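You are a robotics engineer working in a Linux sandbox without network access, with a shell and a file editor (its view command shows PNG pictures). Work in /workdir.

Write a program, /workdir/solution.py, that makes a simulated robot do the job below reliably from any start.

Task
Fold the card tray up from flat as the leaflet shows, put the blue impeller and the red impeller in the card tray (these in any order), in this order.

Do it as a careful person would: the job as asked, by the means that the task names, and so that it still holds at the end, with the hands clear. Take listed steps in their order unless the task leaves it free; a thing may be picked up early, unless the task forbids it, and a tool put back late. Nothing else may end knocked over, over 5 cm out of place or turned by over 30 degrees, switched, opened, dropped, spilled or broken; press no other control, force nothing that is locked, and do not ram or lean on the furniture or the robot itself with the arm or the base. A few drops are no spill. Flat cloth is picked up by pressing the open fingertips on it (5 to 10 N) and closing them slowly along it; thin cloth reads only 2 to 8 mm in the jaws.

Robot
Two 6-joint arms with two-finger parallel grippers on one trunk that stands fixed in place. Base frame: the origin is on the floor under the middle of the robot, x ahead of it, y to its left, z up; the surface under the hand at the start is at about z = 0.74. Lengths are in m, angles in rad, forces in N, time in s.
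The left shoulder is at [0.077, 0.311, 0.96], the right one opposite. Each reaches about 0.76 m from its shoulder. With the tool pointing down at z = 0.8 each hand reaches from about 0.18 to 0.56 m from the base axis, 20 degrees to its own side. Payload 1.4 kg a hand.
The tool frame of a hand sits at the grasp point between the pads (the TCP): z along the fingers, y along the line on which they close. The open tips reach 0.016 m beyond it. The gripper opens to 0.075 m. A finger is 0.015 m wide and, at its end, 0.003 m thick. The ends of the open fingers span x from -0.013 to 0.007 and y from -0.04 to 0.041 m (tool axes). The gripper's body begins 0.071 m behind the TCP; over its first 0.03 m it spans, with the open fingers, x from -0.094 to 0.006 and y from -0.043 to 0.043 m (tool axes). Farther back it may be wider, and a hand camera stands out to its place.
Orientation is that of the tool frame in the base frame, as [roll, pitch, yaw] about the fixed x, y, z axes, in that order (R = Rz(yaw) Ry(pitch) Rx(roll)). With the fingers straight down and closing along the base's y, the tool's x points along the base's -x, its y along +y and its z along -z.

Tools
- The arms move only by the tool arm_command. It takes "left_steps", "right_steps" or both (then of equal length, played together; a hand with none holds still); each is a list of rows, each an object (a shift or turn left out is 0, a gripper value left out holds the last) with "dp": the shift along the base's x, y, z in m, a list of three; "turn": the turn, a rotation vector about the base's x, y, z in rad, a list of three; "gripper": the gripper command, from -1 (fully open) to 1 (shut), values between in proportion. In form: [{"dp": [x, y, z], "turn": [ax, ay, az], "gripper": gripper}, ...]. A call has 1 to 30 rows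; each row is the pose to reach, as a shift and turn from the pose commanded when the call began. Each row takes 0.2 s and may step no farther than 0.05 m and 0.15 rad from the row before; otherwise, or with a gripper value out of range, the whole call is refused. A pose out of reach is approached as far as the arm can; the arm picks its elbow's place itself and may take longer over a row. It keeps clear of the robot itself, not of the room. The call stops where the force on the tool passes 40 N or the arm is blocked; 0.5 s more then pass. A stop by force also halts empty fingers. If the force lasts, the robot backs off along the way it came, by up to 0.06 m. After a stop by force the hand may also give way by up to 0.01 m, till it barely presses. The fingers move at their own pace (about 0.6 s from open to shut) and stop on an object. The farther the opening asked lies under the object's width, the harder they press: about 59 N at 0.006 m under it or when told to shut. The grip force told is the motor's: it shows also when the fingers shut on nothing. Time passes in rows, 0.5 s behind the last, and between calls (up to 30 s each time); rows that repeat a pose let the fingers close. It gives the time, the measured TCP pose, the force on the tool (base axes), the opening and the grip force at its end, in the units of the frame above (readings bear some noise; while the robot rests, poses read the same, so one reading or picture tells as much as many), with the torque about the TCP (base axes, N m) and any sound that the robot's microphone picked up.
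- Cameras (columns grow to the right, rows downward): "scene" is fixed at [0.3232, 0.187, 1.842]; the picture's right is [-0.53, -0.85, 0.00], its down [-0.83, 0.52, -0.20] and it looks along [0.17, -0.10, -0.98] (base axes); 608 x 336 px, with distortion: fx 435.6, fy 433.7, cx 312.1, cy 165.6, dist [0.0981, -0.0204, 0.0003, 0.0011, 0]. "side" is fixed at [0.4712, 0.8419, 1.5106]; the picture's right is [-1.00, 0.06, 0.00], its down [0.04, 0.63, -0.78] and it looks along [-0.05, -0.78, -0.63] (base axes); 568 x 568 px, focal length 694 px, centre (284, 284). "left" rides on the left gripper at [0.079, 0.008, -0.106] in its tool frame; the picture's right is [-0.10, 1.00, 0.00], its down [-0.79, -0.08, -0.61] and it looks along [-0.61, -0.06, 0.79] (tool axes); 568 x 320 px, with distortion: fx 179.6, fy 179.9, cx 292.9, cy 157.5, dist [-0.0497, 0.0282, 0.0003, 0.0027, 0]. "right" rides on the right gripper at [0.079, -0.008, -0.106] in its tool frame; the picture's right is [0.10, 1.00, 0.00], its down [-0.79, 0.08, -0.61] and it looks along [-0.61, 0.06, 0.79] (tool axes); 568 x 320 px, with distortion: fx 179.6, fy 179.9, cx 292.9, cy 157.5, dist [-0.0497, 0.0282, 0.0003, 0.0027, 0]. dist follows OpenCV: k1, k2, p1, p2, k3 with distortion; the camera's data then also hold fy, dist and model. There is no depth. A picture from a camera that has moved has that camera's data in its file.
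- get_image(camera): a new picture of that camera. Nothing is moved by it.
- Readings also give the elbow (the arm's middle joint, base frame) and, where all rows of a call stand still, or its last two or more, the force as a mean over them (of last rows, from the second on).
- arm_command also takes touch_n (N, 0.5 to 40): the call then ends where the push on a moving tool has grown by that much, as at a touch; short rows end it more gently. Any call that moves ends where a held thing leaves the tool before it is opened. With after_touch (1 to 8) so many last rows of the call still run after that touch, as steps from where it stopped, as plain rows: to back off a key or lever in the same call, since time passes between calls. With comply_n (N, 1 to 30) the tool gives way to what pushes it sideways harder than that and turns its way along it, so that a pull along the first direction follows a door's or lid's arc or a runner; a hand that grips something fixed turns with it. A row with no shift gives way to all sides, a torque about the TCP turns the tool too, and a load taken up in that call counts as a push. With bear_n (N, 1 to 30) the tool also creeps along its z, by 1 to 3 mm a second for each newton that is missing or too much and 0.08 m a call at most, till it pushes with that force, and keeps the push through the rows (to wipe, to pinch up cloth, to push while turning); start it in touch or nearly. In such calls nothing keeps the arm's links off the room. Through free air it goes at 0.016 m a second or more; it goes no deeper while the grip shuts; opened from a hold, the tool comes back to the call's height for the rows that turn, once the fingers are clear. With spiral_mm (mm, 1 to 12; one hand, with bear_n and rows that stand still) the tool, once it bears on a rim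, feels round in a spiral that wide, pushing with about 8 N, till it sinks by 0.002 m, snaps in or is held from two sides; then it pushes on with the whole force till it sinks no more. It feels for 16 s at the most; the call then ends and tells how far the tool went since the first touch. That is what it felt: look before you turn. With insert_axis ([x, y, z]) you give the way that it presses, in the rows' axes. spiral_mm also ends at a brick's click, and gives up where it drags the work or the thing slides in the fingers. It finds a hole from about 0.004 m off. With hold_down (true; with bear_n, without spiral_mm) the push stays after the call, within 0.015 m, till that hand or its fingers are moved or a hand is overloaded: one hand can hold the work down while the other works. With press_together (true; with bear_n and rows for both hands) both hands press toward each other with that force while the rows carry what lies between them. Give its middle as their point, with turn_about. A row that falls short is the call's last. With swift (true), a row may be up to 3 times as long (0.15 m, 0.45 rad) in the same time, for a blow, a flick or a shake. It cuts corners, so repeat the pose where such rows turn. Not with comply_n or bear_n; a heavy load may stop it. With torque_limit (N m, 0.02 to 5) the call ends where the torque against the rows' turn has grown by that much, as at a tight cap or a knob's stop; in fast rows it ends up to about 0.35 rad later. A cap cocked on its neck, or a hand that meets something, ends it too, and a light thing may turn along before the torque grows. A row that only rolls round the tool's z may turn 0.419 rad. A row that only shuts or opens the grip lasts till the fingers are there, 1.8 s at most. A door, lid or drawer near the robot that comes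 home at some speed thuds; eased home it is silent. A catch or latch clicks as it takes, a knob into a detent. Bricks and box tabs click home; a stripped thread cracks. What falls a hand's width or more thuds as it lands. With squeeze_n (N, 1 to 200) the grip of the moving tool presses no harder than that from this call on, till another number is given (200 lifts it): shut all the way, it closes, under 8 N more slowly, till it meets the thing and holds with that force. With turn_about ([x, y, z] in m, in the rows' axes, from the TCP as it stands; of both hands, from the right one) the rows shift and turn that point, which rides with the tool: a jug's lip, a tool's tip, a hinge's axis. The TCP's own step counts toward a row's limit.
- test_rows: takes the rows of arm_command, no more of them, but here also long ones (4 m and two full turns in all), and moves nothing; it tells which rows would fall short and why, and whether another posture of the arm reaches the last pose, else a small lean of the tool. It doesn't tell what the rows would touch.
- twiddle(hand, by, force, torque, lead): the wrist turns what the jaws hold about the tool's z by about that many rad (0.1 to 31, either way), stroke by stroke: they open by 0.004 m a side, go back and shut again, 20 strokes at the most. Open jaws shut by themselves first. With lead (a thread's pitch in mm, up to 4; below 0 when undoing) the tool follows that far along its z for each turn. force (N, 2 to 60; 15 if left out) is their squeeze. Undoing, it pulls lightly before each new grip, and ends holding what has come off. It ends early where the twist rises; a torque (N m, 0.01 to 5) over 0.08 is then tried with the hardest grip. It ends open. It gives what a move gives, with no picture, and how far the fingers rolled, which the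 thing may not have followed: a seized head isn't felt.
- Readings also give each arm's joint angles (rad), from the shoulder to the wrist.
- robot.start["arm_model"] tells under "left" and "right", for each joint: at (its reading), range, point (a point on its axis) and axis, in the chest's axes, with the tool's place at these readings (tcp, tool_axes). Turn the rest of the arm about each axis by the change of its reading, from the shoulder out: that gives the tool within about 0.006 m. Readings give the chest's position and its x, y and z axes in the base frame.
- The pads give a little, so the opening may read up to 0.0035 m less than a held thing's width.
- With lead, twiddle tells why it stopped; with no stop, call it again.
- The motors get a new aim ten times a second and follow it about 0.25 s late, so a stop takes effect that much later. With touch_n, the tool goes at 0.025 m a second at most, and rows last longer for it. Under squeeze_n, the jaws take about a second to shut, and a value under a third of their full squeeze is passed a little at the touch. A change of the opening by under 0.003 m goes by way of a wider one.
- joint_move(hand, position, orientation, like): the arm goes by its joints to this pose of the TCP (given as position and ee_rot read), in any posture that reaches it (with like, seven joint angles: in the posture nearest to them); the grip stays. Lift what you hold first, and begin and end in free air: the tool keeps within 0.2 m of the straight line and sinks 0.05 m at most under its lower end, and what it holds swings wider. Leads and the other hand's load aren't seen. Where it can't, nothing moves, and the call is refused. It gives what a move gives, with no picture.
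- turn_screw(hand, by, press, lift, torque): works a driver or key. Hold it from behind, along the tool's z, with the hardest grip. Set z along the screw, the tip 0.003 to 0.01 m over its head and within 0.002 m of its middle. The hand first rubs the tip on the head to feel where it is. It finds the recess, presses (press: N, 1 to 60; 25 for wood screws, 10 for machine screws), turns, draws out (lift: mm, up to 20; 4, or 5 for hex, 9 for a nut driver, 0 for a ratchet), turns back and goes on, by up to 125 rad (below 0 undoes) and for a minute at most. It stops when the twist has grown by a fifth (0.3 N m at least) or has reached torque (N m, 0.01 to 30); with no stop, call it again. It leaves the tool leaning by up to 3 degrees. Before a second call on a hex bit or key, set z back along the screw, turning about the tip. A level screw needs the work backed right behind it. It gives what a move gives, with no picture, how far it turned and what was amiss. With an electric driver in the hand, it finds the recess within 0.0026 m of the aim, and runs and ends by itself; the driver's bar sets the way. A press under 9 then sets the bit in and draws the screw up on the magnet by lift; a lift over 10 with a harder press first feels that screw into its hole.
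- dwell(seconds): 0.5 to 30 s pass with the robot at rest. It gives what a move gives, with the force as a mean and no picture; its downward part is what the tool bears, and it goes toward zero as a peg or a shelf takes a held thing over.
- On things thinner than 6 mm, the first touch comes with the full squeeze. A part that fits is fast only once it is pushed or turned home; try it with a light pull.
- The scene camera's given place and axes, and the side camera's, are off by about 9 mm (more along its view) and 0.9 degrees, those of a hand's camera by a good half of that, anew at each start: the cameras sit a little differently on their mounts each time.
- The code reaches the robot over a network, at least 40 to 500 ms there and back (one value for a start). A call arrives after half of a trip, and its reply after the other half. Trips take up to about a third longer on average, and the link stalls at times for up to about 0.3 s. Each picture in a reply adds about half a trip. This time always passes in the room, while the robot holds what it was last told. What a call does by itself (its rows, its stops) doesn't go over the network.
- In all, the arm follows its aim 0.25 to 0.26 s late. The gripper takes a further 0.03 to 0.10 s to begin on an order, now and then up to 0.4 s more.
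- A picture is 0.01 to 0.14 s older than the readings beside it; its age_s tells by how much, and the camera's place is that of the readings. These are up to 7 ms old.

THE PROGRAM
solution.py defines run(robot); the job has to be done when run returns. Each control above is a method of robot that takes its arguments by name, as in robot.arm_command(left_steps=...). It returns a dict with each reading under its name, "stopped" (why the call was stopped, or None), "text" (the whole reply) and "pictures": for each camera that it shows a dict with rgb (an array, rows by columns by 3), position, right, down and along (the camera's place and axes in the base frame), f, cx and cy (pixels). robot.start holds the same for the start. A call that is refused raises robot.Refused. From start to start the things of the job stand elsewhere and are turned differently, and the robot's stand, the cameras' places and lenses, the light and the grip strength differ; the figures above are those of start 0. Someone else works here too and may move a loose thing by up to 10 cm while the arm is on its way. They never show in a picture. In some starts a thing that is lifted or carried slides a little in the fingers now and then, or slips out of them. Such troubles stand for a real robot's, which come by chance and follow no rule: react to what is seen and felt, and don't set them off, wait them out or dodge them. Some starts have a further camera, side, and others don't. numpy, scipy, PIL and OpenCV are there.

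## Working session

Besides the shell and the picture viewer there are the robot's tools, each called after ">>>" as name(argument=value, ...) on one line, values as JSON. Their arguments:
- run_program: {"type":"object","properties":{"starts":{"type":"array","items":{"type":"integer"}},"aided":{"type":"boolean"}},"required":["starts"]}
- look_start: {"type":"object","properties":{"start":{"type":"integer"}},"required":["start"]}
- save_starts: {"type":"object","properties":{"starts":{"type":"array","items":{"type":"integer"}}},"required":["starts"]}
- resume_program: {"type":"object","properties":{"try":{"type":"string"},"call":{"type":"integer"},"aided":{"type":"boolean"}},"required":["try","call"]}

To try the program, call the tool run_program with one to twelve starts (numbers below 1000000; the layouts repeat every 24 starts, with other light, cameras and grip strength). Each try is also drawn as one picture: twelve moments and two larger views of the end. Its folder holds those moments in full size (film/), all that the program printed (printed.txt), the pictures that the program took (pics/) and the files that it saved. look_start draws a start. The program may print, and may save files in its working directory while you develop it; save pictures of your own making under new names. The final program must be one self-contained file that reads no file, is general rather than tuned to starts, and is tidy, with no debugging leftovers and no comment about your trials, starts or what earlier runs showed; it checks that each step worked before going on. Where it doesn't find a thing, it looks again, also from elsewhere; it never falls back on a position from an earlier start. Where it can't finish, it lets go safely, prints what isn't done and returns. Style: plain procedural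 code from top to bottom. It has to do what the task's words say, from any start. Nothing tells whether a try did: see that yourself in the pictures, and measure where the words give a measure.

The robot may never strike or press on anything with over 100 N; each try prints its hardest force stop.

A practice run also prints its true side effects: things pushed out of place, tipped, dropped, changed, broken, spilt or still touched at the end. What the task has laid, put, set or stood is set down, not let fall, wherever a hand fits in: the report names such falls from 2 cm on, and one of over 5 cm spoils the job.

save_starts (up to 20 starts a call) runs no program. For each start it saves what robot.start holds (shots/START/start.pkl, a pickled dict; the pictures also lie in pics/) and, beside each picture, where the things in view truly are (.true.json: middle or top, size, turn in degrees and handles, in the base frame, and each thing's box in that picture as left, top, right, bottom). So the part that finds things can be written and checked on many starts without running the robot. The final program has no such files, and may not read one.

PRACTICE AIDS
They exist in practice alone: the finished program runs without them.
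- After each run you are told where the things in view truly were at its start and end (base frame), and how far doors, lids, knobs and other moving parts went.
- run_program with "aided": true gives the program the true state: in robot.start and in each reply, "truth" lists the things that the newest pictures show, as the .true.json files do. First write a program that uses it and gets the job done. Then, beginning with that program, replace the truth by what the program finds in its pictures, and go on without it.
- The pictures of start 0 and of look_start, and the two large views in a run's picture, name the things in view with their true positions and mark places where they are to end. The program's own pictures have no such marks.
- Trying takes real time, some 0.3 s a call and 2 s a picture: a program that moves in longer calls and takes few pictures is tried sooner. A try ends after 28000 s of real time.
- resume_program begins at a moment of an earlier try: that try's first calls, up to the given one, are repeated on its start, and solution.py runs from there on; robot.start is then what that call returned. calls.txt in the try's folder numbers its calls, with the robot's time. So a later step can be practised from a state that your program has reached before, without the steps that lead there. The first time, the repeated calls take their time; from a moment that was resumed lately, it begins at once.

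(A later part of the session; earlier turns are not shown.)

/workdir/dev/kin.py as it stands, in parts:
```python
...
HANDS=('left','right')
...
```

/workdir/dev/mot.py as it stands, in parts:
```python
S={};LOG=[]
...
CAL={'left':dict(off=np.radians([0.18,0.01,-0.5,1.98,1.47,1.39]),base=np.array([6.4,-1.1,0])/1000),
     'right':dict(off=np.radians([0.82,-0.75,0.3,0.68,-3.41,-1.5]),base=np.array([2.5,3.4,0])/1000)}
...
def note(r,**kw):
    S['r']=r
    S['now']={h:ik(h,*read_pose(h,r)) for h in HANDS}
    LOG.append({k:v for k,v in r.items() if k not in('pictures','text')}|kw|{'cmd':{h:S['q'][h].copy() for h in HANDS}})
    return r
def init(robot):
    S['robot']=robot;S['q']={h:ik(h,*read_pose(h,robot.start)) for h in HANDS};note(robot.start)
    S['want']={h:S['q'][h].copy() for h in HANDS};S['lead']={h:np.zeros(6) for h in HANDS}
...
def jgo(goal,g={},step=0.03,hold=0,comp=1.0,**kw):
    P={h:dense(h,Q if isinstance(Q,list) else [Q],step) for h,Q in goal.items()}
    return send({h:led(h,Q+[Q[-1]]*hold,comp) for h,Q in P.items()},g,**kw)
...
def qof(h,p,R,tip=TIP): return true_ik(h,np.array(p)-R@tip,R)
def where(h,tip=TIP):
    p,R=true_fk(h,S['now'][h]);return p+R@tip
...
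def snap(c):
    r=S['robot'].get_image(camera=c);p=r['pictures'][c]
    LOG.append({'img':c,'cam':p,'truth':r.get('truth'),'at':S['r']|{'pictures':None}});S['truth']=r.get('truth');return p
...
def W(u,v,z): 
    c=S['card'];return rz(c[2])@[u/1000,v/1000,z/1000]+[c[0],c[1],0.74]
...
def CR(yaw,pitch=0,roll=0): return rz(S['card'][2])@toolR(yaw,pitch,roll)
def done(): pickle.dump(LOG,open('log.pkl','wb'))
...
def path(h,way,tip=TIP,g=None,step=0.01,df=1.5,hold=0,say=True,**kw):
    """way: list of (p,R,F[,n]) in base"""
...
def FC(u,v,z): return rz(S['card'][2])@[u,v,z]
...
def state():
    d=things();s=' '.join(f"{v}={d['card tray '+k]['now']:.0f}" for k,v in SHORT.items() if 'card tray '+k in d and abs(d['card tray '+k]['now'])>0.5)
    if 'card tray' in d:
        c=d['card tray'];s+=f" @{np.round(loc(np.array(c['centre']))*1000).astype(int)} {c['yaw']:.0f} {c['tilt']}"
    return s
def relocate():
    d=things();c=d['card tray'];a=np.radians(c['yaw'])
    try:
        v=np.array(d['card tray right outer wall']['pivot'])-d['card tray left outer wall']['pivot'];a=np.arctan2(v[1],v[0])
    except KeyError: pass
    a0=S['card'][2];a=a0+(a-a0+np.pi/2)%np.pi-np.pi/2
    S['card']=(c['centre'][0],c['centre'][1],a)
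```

```bash
cd /workdir/dev; cat > e6.py <<'E'
def run(robot):
    for h in HANDS: CAL[h]=dict(off=np.zeros(6),base=np.zeros(3))
    init(robot);S['card']=(0.434,-0.007,np.radians(-135))
    try:
        RR=CR(180,15)
        jgo({'right':qof('right',W(0,0,80),RR)},{'right':1})
        path('right',[(W(0,0,10),RR,Z),(W(0,0,3),RR,FC(0,0,-6))],df=3)
        path('right',[(W(0,-50,3),RR,FC(0,-3,-6))],step=0.005)
        path('right',[(where('right')+[0,0,0.03],RR,Z)])
        relocate();print(S['card'])
        path('right',[(W(50,35,20),RR,Z),(W(50,35,3),RR,Z),(W(50,35,3),RR,FC(0,0,-15))],df=3)
        R=CR(0,0,60);tip=np.array([-0.001,-0.0375,0.016]);U=-40
        print(R)
        jgo({'left':qof('left',W(U,-160,40),R,tip)},{'left':-1})
        path('left',[(W(U,-150,-15),R,Z),(W(U,-105,-15),R,Z)],tip)
        snap('left');snap('side')
        def arc(a,r=45):
            c,s=np.cos(np.radians(a)),np.sin(np.radians(a));return W(U,-61.5-r*c,1.5+r*s)
        for a in (-10,0,10,20,30,40,25,10,-10,40,60,80,100,70,40,20,0):
            path('left',[(arc(a),R,Z,2)],tip,step=0.005)
            if a in (40,100):snap('left')
        path('left',[(arc(a),R,Z,2) for a in (20,40,60,80,100)],tip,step=0.005)
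        for a in (120,140,160):
            path('left',[(arc(a),R,Z,2)],tip,step=0.005)
        snap('side')
        for a in (140,120,100,80,60,40,20):
            path('left',[(arc(a),R,Z,2)],tip,step=0.005)
        for k in range(3):
            note(robot.dwell(seconds=4));print(state())
        snap('side')
    finally: done()
E
cat kin.py mot.py e6.py > ../solution.py
```

```text
(no output)
```

>>> run_program(starts=[3], aided=true)

```text
start 3: the program crashed; ended at 13 s after 5 calls; force stops 0; side effects: sample tray is still touched; picture: runs/008_start3/film.png
truly, at the start (base frame, m): card tray middle [0.434, -0.007, 0.741], turned 45.0 degrees; blue impeller middle [0.337, -0.393, 0.763], turned -112.0 degrees; card tray inside top [0.431, -0.004, 0.743], turned 45.0 degrees; red impeller middle [0.66, 0.321, 0.763], turned 128.0 degrees; card tray left inner wall middle [0.299, -0.143, 0.741], turned to 0.0 degrees (shut 90.0, open 0.0); card tray left wall top middle [0.321, -0.121, 0.741], turned to 0.0 degrees (shut 90.0, open 0.0); card tray left outer wall middle [0.344, -0.098, 0.741], turned to 0.0 degrees (shut 90.0, open 0.0); card tray left front ear middle [0.411, -0.157, 0.741], turned to 0.0 degrees (shut 90.0, open 0.0); card tray left back ear middle [0.284, -0.031, 0.741], turned to 0.0 degrees (shut 90.0, open 0.0); card tray front wall middle [0.498, -0.071, 0.741], turned to 0.0 degrees (shut 90.0, open 0.0); card tray back wall middle [0.369, 0.057, 0.741], turned to 0.0 degrees (shut 90.0, open 0.0); card tray right outer wall middle [0.523, 0.084, 0.741], turned to 0.0 degrees (shut 90.0, open 0.0); leaflet middle [0.646, -0.318, 0.873], turned -135.0 degrees; card tray right front ear middle [0.583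, 0.017, 0.741], turned to 0.0 degrees (shut 90.0, open 0.0); card tray right back ear middle [0.456, 0.143, 0.741], turned to 0.0 degrees (shut 90.0, open 0.0); card tray right wall top middle [0.546, 0.107, 0.741], turned to 0.0 degrees (shut 90.0, open 0.0)
truly, at the end (base frame, m): card tray middle [0.415, 0.013, 0.741], turned 45.0 degrees; blue impeller middle [0.337, -0.393, 0.763], turned -112.0 degrees; card tray inside top [0.412, 0.016, 0.743], turned 45.0 degrees; red impeller middle [0.66, 0.321, 0.763], turned 128.0 degrees; card tray front wall middle [0.48, -0.051, 0.742], turned to 0.0 degrees (shut 90.0, open 0.0); card tray left outer wall middle [0.325, -0.077, 0.741], turned to 0.0 degrees (shut 90.0, open 0.0); card tray left front ear middle [0.392, -0.137, 0.742], turned to 0.0 degrees (shut 90.0, open 0.0); card tray left wall top middle [0.303, -0.1, 0.742], turned to -0.0 degrees (shut 90.0, open 0.0); card tray left inner wall middle [0.28, -0.123, 0.742], turned to -0.0 degrees (shut 90.0, open 0.0); card tray back wall middle [0.351, 0.077, 0.742], turned to 0.0 degrees (shut 90.0, open 0.0); card tray left back ear middle [0.266, -0.011, 0.742], turned to 0.0 degrees (shut 90.0, open 0.0); card tray right front ear middle [0.565, 0.037, 0.742], turned to 0.0 degrees (shut 90.0, open 0.0); card tray right outer wall middle [0.505, 0.103, 0.742], turned to 0.0 degrees (shut 90.0, open 0.0); card tray right wall top middle [0.528, 0.126, 0.742], turned to 0.0 degrees (shut 90.0, open 0.0); card tray right back ear middle [0.438, 0.163, 0.742], turned to 0.0 degrees (shut 90.0, open 0.0); card tray right inner wall middle [0.55, 0.149, 0.742], turned to 0.0 degrees (shut 90.0, open 0.0)
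truly, parts that move: card tray left inner wall turns from 90 (shut) to 0 (open) degrees: 0 at the start, 0 to 0 on the way, -0 at the end; card tray left wall top turns from 90 (shut) to 0 (open) degrees: 0 at the start, 0 to 0 on the way, -0 at the end; card tray left outer wall turns from 90 (shut) to 0 (open) degrees: 0 at the start, 0 to 0 on the way, 0 at the end; card tray left front ear turns from 90 (shut) to 0 (open) degrees: 0 at the start, 0 to 0 on the way, 0 at the end; card tray left back ear turns from 90 (shut) to 0 (open) degrees: 0 at the start, 0 to 0 on the way, 0 at the end; card tray front wall turns from 90 (shut) to 0 (open) degrees: 0 at the start, 0 to 0 on the way, 0 at the end; card tray back wall turns from 90 (shut) to 0 (open) degrees: 0 at the start, 0 to 0 on the way, 0 at the end; card tray right outer wall turns from 90 (shut) to 0 (open) degrees: 0 at the start, 0 to 0 on the way, 0 at the end
r t5 want [0. 0. 3.] is [ 5.5 -2.   2.8] F [-1.2 -0.2 -9.6]  @[0 0 1] 45 0
r t8 want [ -0. -50.   3.] is [  1.7 -50.7   5.2] F [-0.4 -3.  -6. ]  @[ -2 -26   1] 45 0
r t9 want [  1.7 -50.7  35.2] is [  1.2 -51.   35.2] F [0.5 0.  2.9]  @[ -1 -28   1] 45 0
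(0.415, 0.013, np.float64(-2.3526102761500525))
r t13 want [50. 35.  3.] is [51.9 32.9  1.8] F [ -0.5   0.3 -17.7]  @[0 0 1] 45 0
[[ 0.7046  0.3548  0.6146]
 [ 0.7096 -0.3523 -0.6102]
 [ 0.      0.866  -0.5   ]]
Traceback (most recent call last):
  File "solution.py", line 186, in run
    jgo({'left':qof('left',W(U,-160,40),R,tip)},{'left':-1})
                ~~~^^^^^^^^^^^^^^^^^^^^^^^^^^^
  File "solution.py", line 107, in qof
    def qof(h,p,R,tip=TIP): return true_ik(h,np.array(p)-R@tip,R)
                                   ~~~~~~~^^^^^^^^^^^^^^^^^^^^^^^
  File "solution.py", line 62, in true_ik
    if (q<LOW).any() or (q>HIGH).any(): raise ValueError(f'limit {h} {p} {q}')
                                        ^^^^^^^^^^^^^^^^^^^^^^^^^^^^^^^^^^^^^^
ValueError: limit left [0.3338 0.1514 0.8205] [-0.5085  0.5285  3.0752 -1.5079 -0.2365 -1.7101]
```

```bash
cd /workdir; ls; ls dev runs; cat dev/kin.py; cat dev/mot.py
```

```text
dev
mont.py
pics
runs
shots
solution.py
start0
v
dev:
base.py
cal1.py
cal2.py
e1.py
e2.py
e3.py
e4.py
e5.py
e6.py
fr.py
fr2.py
k0.py
kin.py
mot.py
rect.py
topdown.py
vis0.py

runs:
003_start0
004_start16
005_start16
006_start16
007_start16
008_start3
import numpy as np, cv2, pickle, time
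from scipy.spatial.transform import Rotation as Rot
np.set_printoptions(precision=4,suppress=True,linewidth=200)
HANDS=('left','right')
SIDE={'left':1.0,'right':-1.0}
DOWN=np.diag([-1.,1,-1])
LOW=np.array([-2.5,-1.5359,0.0349,-1.5359,-1.5359,-2.0595]);HIGH=np.array([2.5,2.0595,3.0543,1.5359,1.5359,2.0595])
FORE=np.hypot(0.245,0.06);FORE_A=np.arctan2(0.06,0.245)
def rx(a):
    c,s=np.cos(a),np.sin(a);return np.array([[1,0,0],[0,c,-s],[0,s,c]])
def ry(a):
    c,s=np.cos(a),np.sin(a);return np.array([[c,0,s],[0,1,0],[-s,0,c]])
def rz(a):
    c,s=np.cos(a),np.sin(a);return np.array([[c,-s,0],[s,c,0],[0,0,1]])
def links(h,q):
    R=rz(q[0]);p=np.array([0.06,0.3*SIDE[h],0.96]);out=[(p,R)]
    p=p+R@[0.02,0,0];R=R@ry(q[1]);out.append((p,R))
    p=p+R@[0,0,0.264];R=R@ry(q[2]-np.pi/2);out.append((p,R))
    p=p+R@[0.245,0,0.06];R=R@ry(q[3]-np.pi/2);out.append((p,R))
    p=p+R@[0,0,-0.074];R=R@rx(q[4]);out.append((p,R))
    R=R@rz(q[5]);out.append((p,R))
    out.append((p+R@[-0.044,0,-0.1663],R@DOWN))
    return out
def fk(h,q): return links(h,q)[-1]
def ik(h,p,R):
    w=p-R@[0.044,0,0.1663]-[0.06,0.3*SIDE[h],0.96]
    yaw=np.arctan2(w[1],w[0]);M=rz(-yaw)@R@DOWN
    pitch=np.arctan2(M[0,2],M[2,2]);side=-np.arcsin(np.clip(M[1,2],-1,1));roll=np.arctan2(M[1,0],M[1,1])
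    r=np.hypot(w[0],w[1])-0.02+0.074*np.sin(pitch);z=w[2]+0.074*np.cos(pitch);d=np.hypot(r,z)
    if d>0.264+FORE-1e-4 or d<0.05: return None
    sh=np.arctan2(r,z)-np.arccos((0.264**2+d*d-FORE**2)/(2*0.264*d))
    el=np.pi-np.arccos((0.264**2+FORE**2-d*d)/(2*0.264*FORE))+FORE_A
    return np.array([yaw,sh,el,pitch-sh-el+np.pi,side,roll])
def joints_of(h,r):
    a=r[h+'_joint angles'];s=SIDE[h]
    return np.array([-s*a[0],a[1],a[3],a[4],s*(a[5]-np.pi/2),s*a[6]])
def toolR(yaw=0,pitch=0,roll=0):
    return rz(np.radians(yaw))@ry(-np.radians(pitch))@rx(np.radians(roll))@DOWN
def rotvec(R): return Rot.from_matrix(R).as_rotvec()
def read_pose(h,r): return np.array(r[h+'_position']),Rot.from_euler('xyz',r[h+'_ee_rot']).as_matrix()
S={};LOG=[]
MASS=[(1,np.array([0,0,0.13]),1.47),(2,np.array([0.12,0,0.055]),0.98),(3,np.array([0,0,-0.05]),0.47),(4,np.array([0,0,-0.01]),0.4),(5,np.array([0,0,-0.07]),0.7)]
AX=[2,1,1,1,0,2]
SAG=np.array([0,0.0007,0.0003,0.009,0.009,0])
FRICTION=np.array([0.005,0.015,0.010,0.009,0.008,0.008])
CAL={'left':dict(off=np.radians([0.18,0.01,-0.5,1.98,1.47,1.39]),base=np.array([6.4,-1.1,0])/1000),
     'right':dict(off=np.radians([0.82,-0.75,0.3,0.68,-3.41,-1.5]),base=np.array([2.5,3.4,0])/1000)}
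def grav(h,q):
    L=links(h,q);t=np.zeros(6)
    for j in range(1,5):
        a=L[j][1][:,AX[j]]
        for k,c,m in MASS:
            if k>=j:
                d=L[k][0]+L[k][1]@c-L[j][0];t[j]+=9.81*m*(a[1]*d[0]-a[0]*d[1])
    return t
def true_fk(h,q):
    p,R=fk(h,q+CAL[h]['off']+SAG*grav(h,q));return p+CAL[h]['base'],R
def true_ik(h,p,R):
    q=ik(h,p-CAL[h]['base'],R)
    if q is None: raise ValueError(f'reach {h} {p}')
    q=q-CAL[h]['off']-SAG*grav(h,q)
    if (q<LOW).any() or (q>HIGH).any(): raise ValueError(f'limit {h} {p} {q}')
    return q
def note(r,**kw):
    S['r']=r
    S['now']={h:ik(h,*read_pose(h,r)) for h in HANDS}
    LOG.append({k:v for k,v in r.items() if k not in('pictures','text')}|kw|{'cmd':{h:S['q'][h].copy() for h in HANDS}})
    return r
def init(robot):
    S['robot']=robot;S['q']={h:ik(h,*read_pose(h,robot.start)) for h in HANDS};note(robot.start)
    S['want']={h:S['q'][h].copy() for h in HANDS};S['lead']={h:np.zeros(6) for h in HANDS}
def send(paths,g={},**kw):
    n=max(len(v) for v in paths.values())
    for a in range(0,n,30):
        args={};last={}
        for h,Q in paths.items():
            p0,R0=fk(h,S['q'][h]);rows=[]
            for k in range(a,min(n,a+30)):
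                last[h]=Q[min(k,len(Q)-1)];p,R=fk(h,last[h])
                gg=g.get(h)
                if isinstance(gg,(list,np.ndarray)):gg=gg[min(k,len(gg)-1)]
                rows.append({'dp':list(p-p0),'turn':list(rotvec(R@R0.T))}|({'gripper':float(gg)} if gg is not None else {}))
            args[h+'_steps']=rows
        r=S['robot'].arm_command(**args,**kw)
        S['q'].update(last);note(r,hands=list(paths))
        if r['stopped']:print('STOP',r['stopped'])
        extra=[l for l in r['text'].split('\n') if not l.startswith(('left_','right_','chest','clock','right joints','left joints','truth'))]
        if extra:print('   **',extra)
    return r
def dense(h,Q,step=0.03,turn=0.11):
    out=[];a=S['want'][h]
    for b in Q:
        P=[fk(h,a+(b-a)*t) for t in np.linspace(0,1,5)]
        n=int(np.ceil(max(1e-3,4*max(max(np.linalg.norm(y[0]-x[0])/step,np.linalg.norm(rotvec(y[1]@x[1].T))/turn) for x,y in zip(P,P[1:])))))
        out+=[a+(b-a)*k/n for k in range(1,n+1)];a=b
    return out
def led(h,Q,comp=1.0):
    out=[];a=S['want'][h];lead=S['lead'][h]
    for b in Q:
        lead=np.clip(lead+np.clip((b-a)*4,-0.014,0.014),-FRICTION*comp,FRICTION*comp);out.append(b+lead);a=b
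    S['lead'][h]=lead;S['want'][h]=a
    return out
def jgo(goal,g={},step=0.03,hold=0,comp=1.0,**kw):
    P={h:dense(h,Q if isinstance(Q,list) else [Q],step) for h,Q in goal.items()}
    return send({h:led(h,Q+[Q[-1]]*hold,comp) for h,Q in P.items()},g,**kw)
TIP=np.array([-0.001,0,0.016])
def qof(h,p,R,tip=TIP): return true_ik(h,np.array(p)-R@tip,R)
def where(h,tip=TIP):
    p,R=true_fk(h,S['now'][h]);return p+R@tip
def line(h,pts,R,tip=TIP,g=None,step=0.01,**kw):
    p,R0=true_fk(h,S['want'][h]);a=p+R0@tip;Q=[]
    Rs=R if isinstance(R,list) else [R]*len(pts)
    for b,R in zip(pts,Rs):
        b=np.array(b);w=rotvec(R@R0.T);n=max(1,int(np.ceil(max(np.linalg.norm(b-a)/step,np.linalg.norm(w)/0.1))))
        Q+=[qof(h,a+(b-a)*k/n,Rot.from_rotvec(w*k/n).as_matrix()@R0,tip) for k in range(1,n+1)];a=b;R0=R
    r=jgo({h:Q},{h:g},step=0.04,**kw)
    print(h[0],'t%.0f'%r['clock'],'want',np.round(loc(a)*1000,1),'is',np.round(loc(where(h,tip))*1000,1),'F',r[h+'_ft_force'],'gap',r[h+'_finger_gap'])
    return r
def grip(h,g,**kw): return send({h:[S['q'][h]]*3},{h:g},**kw)
def snap(c):
    r=S['robot'].get_image(camera=c);p=r['pictures'][c]
    LOG.append({'img':c,'cam':p,'truth':r.get('truth'),'at':S['r']|{'pictures':None}});S['truth']=r.get('truth');return p
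def truth(c='scene',tag=''):
    snap(c);t=S['truth'];t=t['things'] if isinstance(t,dict) else t
    d={x['name']:x for x in t}
    if 'card tray' in d: print(tag,'CARD',d['card tray']['centre'],d['card tray']['yaw'],d['card tray']['tilt'],end=' ')
    print({n[10:]:x['now'] for n,x in sorted(d.items()) if 'now' in x and abs(x['now'])>0.5})
    return d
def W(u,v,z): 
    c=S['card'];return rz(c[2])@[u/1000,v/1000,z/1000]+[c[0],c[1],0.74]
def loc(p):
    c=S['card'];return rz(-c[2])@(p-[c[0],c[1],0.74])
def CR(yaw,pitch=0,roll=0): return rz(S['card'][2])@toolR(yaw,pitch,roll)
def done(): pickle.dump(LOG,open('log.pkl','wb'))
STIFF=np.array([80,80,80,10,10,10.])
def jac(h,q,tip):
    L=links(h,q);p=L[-1][0]+L[-1][1]@tip
    return np.array([np.cross(L[j][1][:,AX[j]],p-L[j][0]) for j in range(6)]).T
def path(h,way,tip=TIP,g=None,step=0.01,df=1.5,hold=0,say=True,**kw):
    """way: list of (p,R,F[,n]) in base"""
    p,R0=true_fk(h,S['want'][h]);a=p+R0@tip;F0=S.setdefault('F',{}).get(h,np.zeros(3));Q=[];D=[]
    for w_ in way:
        b,R,F=np.array(w_[0]),w_[1],np.array(w_[2],float);w=rotvec(R@R0.T)
        n=max(w_[3] if len(w_)>3 else 1,int(np.ceil(max(np.linalg.norm(b-a)/step,np.linalg.norm(w)/0.09,np.linalg.norm(F-F0)/df))))
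        for k in range(1,n+1):
            q=qof(h,a+(b-a)*k/n,Rot.from_rotvec(w*k/n).as_matrix()@R0,tip);Q.append(q);D.append(jac(h,q,tip).T@(F0+(F-F0)*k/n)/STIFF)
        a,R0,F0=b,R,F
    S['F'][h]=F0;Q+=[Q[-1]]*hold;D+=[D[-1]]*hold
    r=send({h:[q+d for q,d in zip(led(h,Q),D)]},{h:g},**kw)
    if say:
        J=jac(h,S['now'][h],tip);w=1/(FRICTION*STIFF);Fe=np.linalg.lstsq(J.T*w[:,None],STIFF*(S['q'][h]-S['now'][h])*w,rcond=None)[0]
        print(h[0],'t%.0f'%r['clock'],'want',np.round(loc(a)*1000,1),'is',np.round(loc(where(h,tip))*1000,1),'F',np.round(rz(-S['card'][2])@Fe,1),state())
    return r
def FC(u,v,z): return rz(S['card'][2])@[u,v,z]
Z=np.zeros(3)

SHORT={'front wall':'F','back wall':'B','left front ear':'lf','left back ear':'lb','right front ear':'rf','right back ear':'rb','left outer wall':'Lo','left wall top':'Lt','left inner wall':'Li','right outer wall':'Ro','right wall top':'Rt','right inner wall':'Ri'}
def things():
    t=S['r'].get('truth') or []
    return {x['name']:x for x in t}
def state():
    d=things();s=' '.join(f"{v}={d['card tray '+k]['now']:.0f}" for k,v in SHORT.items() if 'card tray '+k in d and abs(d['card tray '+k]['now'])>0.5)
    if 'card tray' in d:
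        c=d['card tray'];s+=f" @{np.round(loc(np.array(c['centre']))*1000).astype(int)} {c['yaw']:.0f} {c['tilt']}"
    return s
def relocate():
    d=things();c=d['card tray'];a=np.radians(c['yaw'])
    try:
        v=np.array(d['card tray right outer wall']['pivot'])-d['card tray left outer wall']['pivot'];a=np.arctan2(v[1],v[0])
    except KeyError: pass
    a0=S['card'][2];a=a0+(a-a0+np.pi/2)%np.pi-np.pi/2
    S['card']=(c['centre'][0],c['centre'][1],a)
```

```bash
cd /workdir; cat dev/e6.py; cat dev/vis0.py; cat dev/cal2.py
```

```text
def run(robot):
    for h in HANDS: CAL[h]=dict(off=np.zeros(6),base=np.zeros(3))
    init(robot);S['card']=(0.434,-0.007,np.radians(-135))
    try:
        RR=CR(180,15)
        jgo({'right':qof('right',W(0,0,80),RR)},{'right':1})
        path('right',[(W(0,0,10),RR,Z),(W(0,0,3),RR,FC(0,0,-6))],df=3)
        path('right',[(W(0,-50,3),RR,FC(0,-3,-6))],step=0.005)
        path('right',[(where('right')+[0,0,0.03],RR,Z)])
        relocate();print(S['card'])
        path('right',[(W(50,35,20),RR,Z),(W(50,35,3),RR,Z),(W(50,35,3),RR,FC(0,0,-15))],df=3)
        R=CR(0,0,60);tip=np.array([-0.001,-0.0375,0.016]);U=-40
        print(R)
        jgo({'left':qof('left',W(U,-160,40),R,tip)},{'left':-1})
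        path('left',[(W(U,-150,-15),R,Z),(W(U,-105,-15),R,Z)],tip)
        snap('left');snap('side')
        def arc(a,r=45):
            c,s=np.cos(np.radians(a)),np.sin(np.radians(a));return W(U,-61.5-r*c,1.5+r*s)
        for a in (-10,0,10,20,30,40,25,10,-10,40,60,80,100,70,40,20,0):
            path('left',[(arc(a),R,Z,2)],tip,step=0.005)
            if a in (40,100):snap('left')
        path('left',[(arc(a),R,Z,2) for a in (20,40,60,80,100)],tip,step=0.005)
        for a in (120,140,160):
            path('left',[(arc(a),R,Z,2)],tip,step=0.005)
        snap('side')
        for a in (140,120,100,80,60,40,20):
            path('left',[(arc(a),R,Z,2)],tip,step=0.005)
        for k in range(3):
            note(robot.dwell(seconds=4));print(state())
        snap('side')
    finally: done()
from kin import *
from scipy.ndimage import map_coordinates
def camof(p):
    return dict(p=np.array(p['position'],float),R=Rot.from_matrix(np.array([p['right'],p['down'],p['along']]).T).as_matrix(),
        f=np.array([p['f'],p.get('fy',p['f'])]),c=np.array([p['cx'],p['cy']]),k=np.array(p.get('dist',[0]*5),float),rgb=p['rgb'])
def project(cam,P):
    d=(P-cam['p'])@cam['R'];z=np.maximum(d[...,2],1e-3);x=d[...,0]/z;y=d[...,1]/z;k=cam['k']
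    r2=np.minimum(x*x+y*y,4);s=1+k[0]*r2+k[1]*r2**2+k[4]*r2**3
    return np.stack([x*s+2*k[2]*x*y+k[3]*(r2+2*x*x),y*s+k[2]*(r2+2*y*y)+2*k[3]*x*y],-1)*cam['f']+cam['c']
Q=np.array([[0,119.5],[94.9,119.5],[94.9,117.7],[127.5,115.2],[152.5,101],[152.5,66],[150,64],[150,62.7],[156.4,62.7],[156.4,59.3],[219,55.7],[219,43],[222.5,42],[222.5,22],[219,21],[219,0]])/1000
def outline(step=0.005):
    P=[];N=[];I=[]
    for su in(1,-1):
        for sv in(1,-1):
            for i,(a,b) in enumerate(zip(Q,Q[1:])):
                L=np.linalg.norm(b-a)
                if L<0.015 or i==12:continue
                n=int(L/step);t=(b-a)/L
                for k in range(n):
                    P.append((a+(b-a)*(k+1)/(n+1))*[su,sv]);N.append(np.array([-t[1],t[0]])*[su,sv]);I.append(i)
    return np.array(P),np.array(N),np.array(I)
def chroma(rgb):
    f=cv2.GaussianBlur(rgb.astype(np.float32),(0,0),0.6)+4
    return (f[...,0]-f[...,2])/(f[...,0]+f[...,2]),f.mean(-1)
def moved(cam,x):
    return cam|{'p':cam['p']+x[:3],'R':Rot.from_rotvec(x[3:6]).as_matrix()@cam['R']}
def fit_cam(cam,card,mask=None,sig=(0.015,0.05),widths=(25,18,12,8,5,3,3)):
    C,G=chroma(cam['rgb']);P2,N2,I=outline();Rc=rz(card[2])
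    P=np.c_[P2,0*I]@Rc.T+[card[0],card[1],0.743];N=np.c_[N2,0*I]@Rc.T
    facing=((cam['p']-P)*N).sum(1)>0;P[facing,2]=0.74
    T=np.cross(N,[0,0,1]);x=np.zeros(6);H,W=C.shape
    for w in widths:
        c=moved(cam,x);uv=project(c,P);t=project(c,P+T*1e-3)-uv;t/=np.linalg.norm(t,axis=1)[:,None]+1e-9
        n=np.c_[t[:,1],-t[:,0]];n*=np.sign(((project(c,P+N*1e-3)-uv)*n).sum(1))[:,None]
        ok=(uv[:,0]>3)&(uv[:,0]<W-4)&(uv[:,1]>3)&(uv[:,1]<H-4)&((P-c['p'])@c['R'][:,2]>0.03)
        s=np.arange(-w-2,w+2.1,0.5);S=uv[:,None]+n[:,None]*s[None,:,None]
        prof=sum(map_coordinates(C,[S[...,1]+o*t[:,1:2],S[...,0]+o*t[:,0:1]],order=1,mode='nearest') for o in(-1,0,1))/3
        g=prof[:,:-4]-prof[:,4:];ss=s[2:-2]
        if mask is not None:
            g=g*(1-map_coordinates(mask,[S[...,1],S[...,0]],order=0,mode='nearest')[:,2:-2])
        k=np.clip(np.argmax(g*np.exp(-0.5*(ss/(1.2*w))**2),1),1,len(ss)-2);r=np.arange(len(k))
        a,b,cc=g[r,k-1],g[r,k],g[r,k+1];d=ss[k]+0.5*np.clip(0.5*(a-cc)/np.minimum(a-2*b+cc,-1e-6),-1,1)
        ok&=b>0.04;tgt=uv+n*d[:,None]
        for it in range(4):
            res=lambda x:((project(moved(cam,x),P[ok])-tgt[ok])*n[ok]).sum(1)
            e=res(x);J=np.stack([(res(x+1e-5*np.eye(6)[j])-e)/1e-5 for j in range(6)],1)
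            wt=1/(1+(e/max(0.5,w/6))**2)/0.5**2/4
            pr=np.diag([1/sig[0]**2]*3+[1/sig[1]**2]*3);A=J.T@(J*wt[:,None])+pr
            x=x-np.linalg.solve(A,J.T@(wt*e)+pr@x)
    e=res(x)
    return x,np.linalg.inv(A),dict(uv=project(moved(cam,x),P),ok=ok,tgt=tgt,e=e,I=I[ok],facing=facing[ok],dist=np.linalg.norm(P-cam['p'],axis=1)[ok])
def hand_mask(shape):
    m=np.zeros(shape[:2],np.uint8)
    cv2.fillPoly(m,[np.array([[278,130],[294,130],[340,200],[395,230],[395,320],[190,320],[190,220],[228,205]])],1);return m
from vis0 import *
from scipy.optimize import least_squares
import sys
F=pickle.load(open(sys.argv[1]+'/fit.pkl','rb'))
MASS=[(1,[0,0,0.13],1.47),(2,[0.12,0,0.055],0.98),(3,[0,0,-0.05],0.47),(4,[0,0,-0.01],0.4),(5,[0,0,-0.07],0.7)]
AX=[2,1,1,1,0,2]
def grav(h,q):
    L=links(h,q);t=np.zeros(6)
    for j in range(6):
        for k,c,m in MASS:
            if k>=j: t[j]+=L[j][1][:,AX[j]]@np.cross(L[k][0]+L[k][1]@c-L[j][0],[0,0,-9.81*m])
    return t
for h in HANDS:
    D=[f for f in F if f['h']==h]
    for d in D:
        p,R=fk(h,d['q']);d['mp']=R.T@(d['cam']['p']-p);d['mR']=R.T@d['cam']['R'];d['g']=grav(h,d['q']);d['W']=np.linalg.cholesky(np.linalg.inv(d['cov']*0.3+np.diag([0.0003**2]*3+[0.001**2]*3))).T
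    for mode in range(3):
        def raw(z):
            out=[]
            for d in D:
                q=d['q']+z[:6]+(z[12:18]*d['g'] if mode>0 else 0)+(z[18:24]*np.tanh(d['g']/0.1) if mode>1 else 0)
                p,R=fk(h,q);cp=p+R@(d['mp']+z[6:9]);cR=R@Rot.from_rotvec(z[9:12]).as_matrix()@d['mR']
                c=moved(d['cam'],d['x']);out.append(np.r_[cp-c['p']+z[24:27],rotvec(cR@c['R'].T)])
            return np.array(out)
        def res(z): return np.r_[np.concatenate([d['W']@o for d,o in zip(D,raw(z))]),z[:24]/0.05,z[24:]/0.0005]
        s=least_squares(res,np.zeros(27),loss='soft_l1');z=s.x
        print(h,mode,'cost',round(s.cost,1),'off deg',np.round(np.degrees(z[:6]),2),'mount',np.round(z[6:9]*1000,1),np.round(np.degrees(z[9:12]),2),'sag mrad/Nm',np.round(z[12:18]*1000,1),'bl',np.round(np.degrees(z[18:24]),2),np.round(z[24:]*1000,1))
        r=raw(z);print('   rms',np.round(np.median(abs(r),0)*1480,1))
        if mode==1:
            for d,o in zip(D,r):print('     ',np.round(o*1000,1),np.round(d['g'],2),np.round(d['q'],2))
```

```bash
cd /workdir; ls start0/pics shots/16/pics runs/007_start16 runs/007_start16/film; cat shots/16/pics/*side*.true.json | head -c 9000; cat dev/e5.py
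```

```text
runs/007_start16:
calls.txt
film
film.png
log.pkl
pics
printed.txt
solution.py

runs/007_start16/film:
00_0s.png
01_7s.png
02_19s.png
03_25s.png
04_31s.png
05_36s.png
06_48s.png
07_54s.png
08_59s.png
09_64s.png
10_71s.png
11_71s.png

shots/16/pics:
000_left.json
000_left.png
000_left.true.json
000_right.json
000_right.png
000_right.true.json
000_scene.json
000_scene.png
000_scene.true.json
000_side.json
000_side.png
000_side.true.json

start0/pics:
000_left.json
000_left.png
000_right.json
000_right.png
000_scene.json
000_scene.png
000_side.json
000_side.png
{"time_s": 0.0, "things": [{"name": "card tray", "centre": [0.452, 0.013, 0.741], "size": [0.196, 0.123, 0.003], "yaw": 90.0, "tilt": 0, "foot_top_z": [0.74, 0.743], "box": [231, 260, 329, 344]}, {"name": "blue impeller", "centre": [0.731, -0.324, 0.763], "size": [0.056, 0.056, 0.047], "yaw": 85.0, "tilt": 0, "foot_top_z": [0.74, 0.787], "box": [393, 482, 438, 528]}, {"name": "card tray inside", "top": [0.448, 0.013, 0.743], "size": [0.152, 0.096], "yaw": 90.0}, {"name": "red impeller", "centre": [0.301, 0.288, 0.763], "size": [0.056, 0.056, 0.047], "yaw": 134.0, "tilt": 0, "foot_top_z": [0.74, 0.787], "box": [239, 185, 266, 212]}, {"name": "card tray right back ear", "centre": [0.362, 0.135, 0.741], "handles": [[0.365, 0.157, 0.741]], "moves": "turns", "axis": [1.0, 0.01, 0.0], "pivot": [0.36, 0.107, 0.741], "now": 0.0, "shut_open": [90.0, 0.0], "box": [239, 241, 272, 261]}, {"name": "card tray right wall top", "centre": [0.451, 0.173, 0.741], "moves": "turns", "axis": [1.0, 0.01, 0.0], "pivot": [0.451, 0.17, 0.741], "now": 0.0, "shut_open": [90.0, 0.0], "box": [276, 241, 335, 252]}, {"name": "card tray right outer wall", "centre": [0.451, 0.141, 0.741], "moves": "turns", "axis": [1.0, 0.01, 0.0], "pivot":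 [0.451, 0.112, 0.741], "now": 0.0, "shut_open": [90.0, 0.0], "box": [266, 242, 336, 271]}, {"name": "card tray right inner wall", "centre": [0.45, 0.205, 0.741], "handles": [[0.45, 0.226, 0.741]], "moves": "turns", "axis": [1.0, 0.01, 0.0], "pivot": [0.451, 0.176, 0.741], "now": 0.0, "shut_open": [90.0, 0.0], "box": [278, 225, 340, 250]}, {"name": "card tray back wall", "centre": [0.361, 0.013, 0.741], "moves": "turns", "axis": [-0.01, 1.0, 0.0], "pivot": [0.39, 0.013, 0.741], "now": 0.0, "shut_open": [90.0, 0.0], "box": [200, 256, 265, 329]}, {"name": "card tray right front ear", "centre": [0.54, 0.136, 0.741], "handles": [[0.536, 0.158, 0.741]], "moves": "turns", "axis": [1.0, 0.01, 0.0], "pivot": [0.542, 0.109, 0.741], "now": 0.0, "shut_open": [90.0, 0.0], "box": [330, 255, 360, 277]}, {"name": "new disc", "centre": [0.46, 0.39, 0.748], "size": [0.06, 0.06, 0.016], "yaw": -82.0, "tilt": 0, "foot_top_z": [0.74, 0.756], "box": [322, 183, 349, 199]}, {"name": "card tray left back ear", "centre": [0.363, -0.11, 0.741], "handles": [[0.368, -0.132, 0.741]], "moves": "turns", "axis": [-1.0, -0.01, 0.0], "pivot": [0.361, -0.082, 0.741], "now": 0.0, "shut_open": [90.0, 0.0], "box": [195, 322, 230, 352]}, {"name": "card tray front wall", "centre": [0.542, 0.014, 0.741], "moves": "turns", "axis": [0.01, -1.0, 0.0], "pivot": [0.513, 0.014, 0.741], "now": 0.0, "shut_open": [90.0, 0.0], "box": [302, 272, 359, 350]}, {"name": "card tray left outer wall", "centre": [0.453, -0.114, 0.741], "moves": "turns", "axis": [-1.0, -0.01, 0.0], "pivot": [0.452, -0.085, 0.741], "now": 0.0, "shut_open": [90.0, 0.0], "box": [218, 330, 302, 371]}, {"name": "card tray left wall top", "centre": [0.453, -0.147, 0.741], "moves": "turns", "axis": [-1.0, -0.01, 0.0], "pivot": [0.453, -0.143, 0.741], "now":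 0.0, "shut_open": [90.0, 0.0], "box": [219, 354, 290, 372]}, {"name": "card tray left inner wall", "centre": [0.453, -0.178, 0.741], "handles": [[0.453, -0.199, 0.741]], "moves": "turns", "axis": [-1.0, -0.01, 0.0], "pivot": [0.453, -0.15, 0.741], "now": 0.0, "shut_open": [90.0, 0.0], "box": [208, 357, 289, 400]}]}def run(robot):
    init(robot);S['card']=(0.452,0.013,np.radians(-89.6))
    try:
        RL=CR(45,30)
        jgo({'left':qof('left',W(-70,25,80),RL)},{'left':1})
        path('left',[(W(-70,25,10),RL,Z),(W(-70,25,3),RL,Z),(W(-70,25,3),RL,FC(0,0,-26))],df=3)
        for tilt,push in ((50,7),(35,7),(62,5),(15,7)):
            print('tilt',tilt,push);relocate()
            R=CR(180,0,-tilt);tip=np.array([-0.001,0.0375,0.016]);U=20
            jgo({'right':qof('right',W(U,-128,40),R,tip)},{'right':-1})
            path('right',[(W(U,-124,10),R,Z),(W(U,-124,2),R,FC(0,0,-3),3)],tip)
            path('right',[(W(U,-119,2),R,FC(0,push,-4),4)],tip)
            for f in (-2,0,1,2,3,4):
                path('right',[(W(U,-119,2),R,FC(0,push,f),3)],tip)
                if where('right',tip)[2]>0.755:break
            snap('right')
            path('right',[(W(U,-135,30),R,Z)],tip)
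        relocate()
        path('left',[(where('left'),RL,FC(0,0,-5))],df=3)
        p=where('left');p[2]=0.743
        path('right',[(W(60,-150,120),CR(135,0,0),Z)])
        path('left',[(p+[-0.14,0,0],RL,FC(0,-2.5,-5))])
        snap('side');snap('scene')
    finally: done()
```

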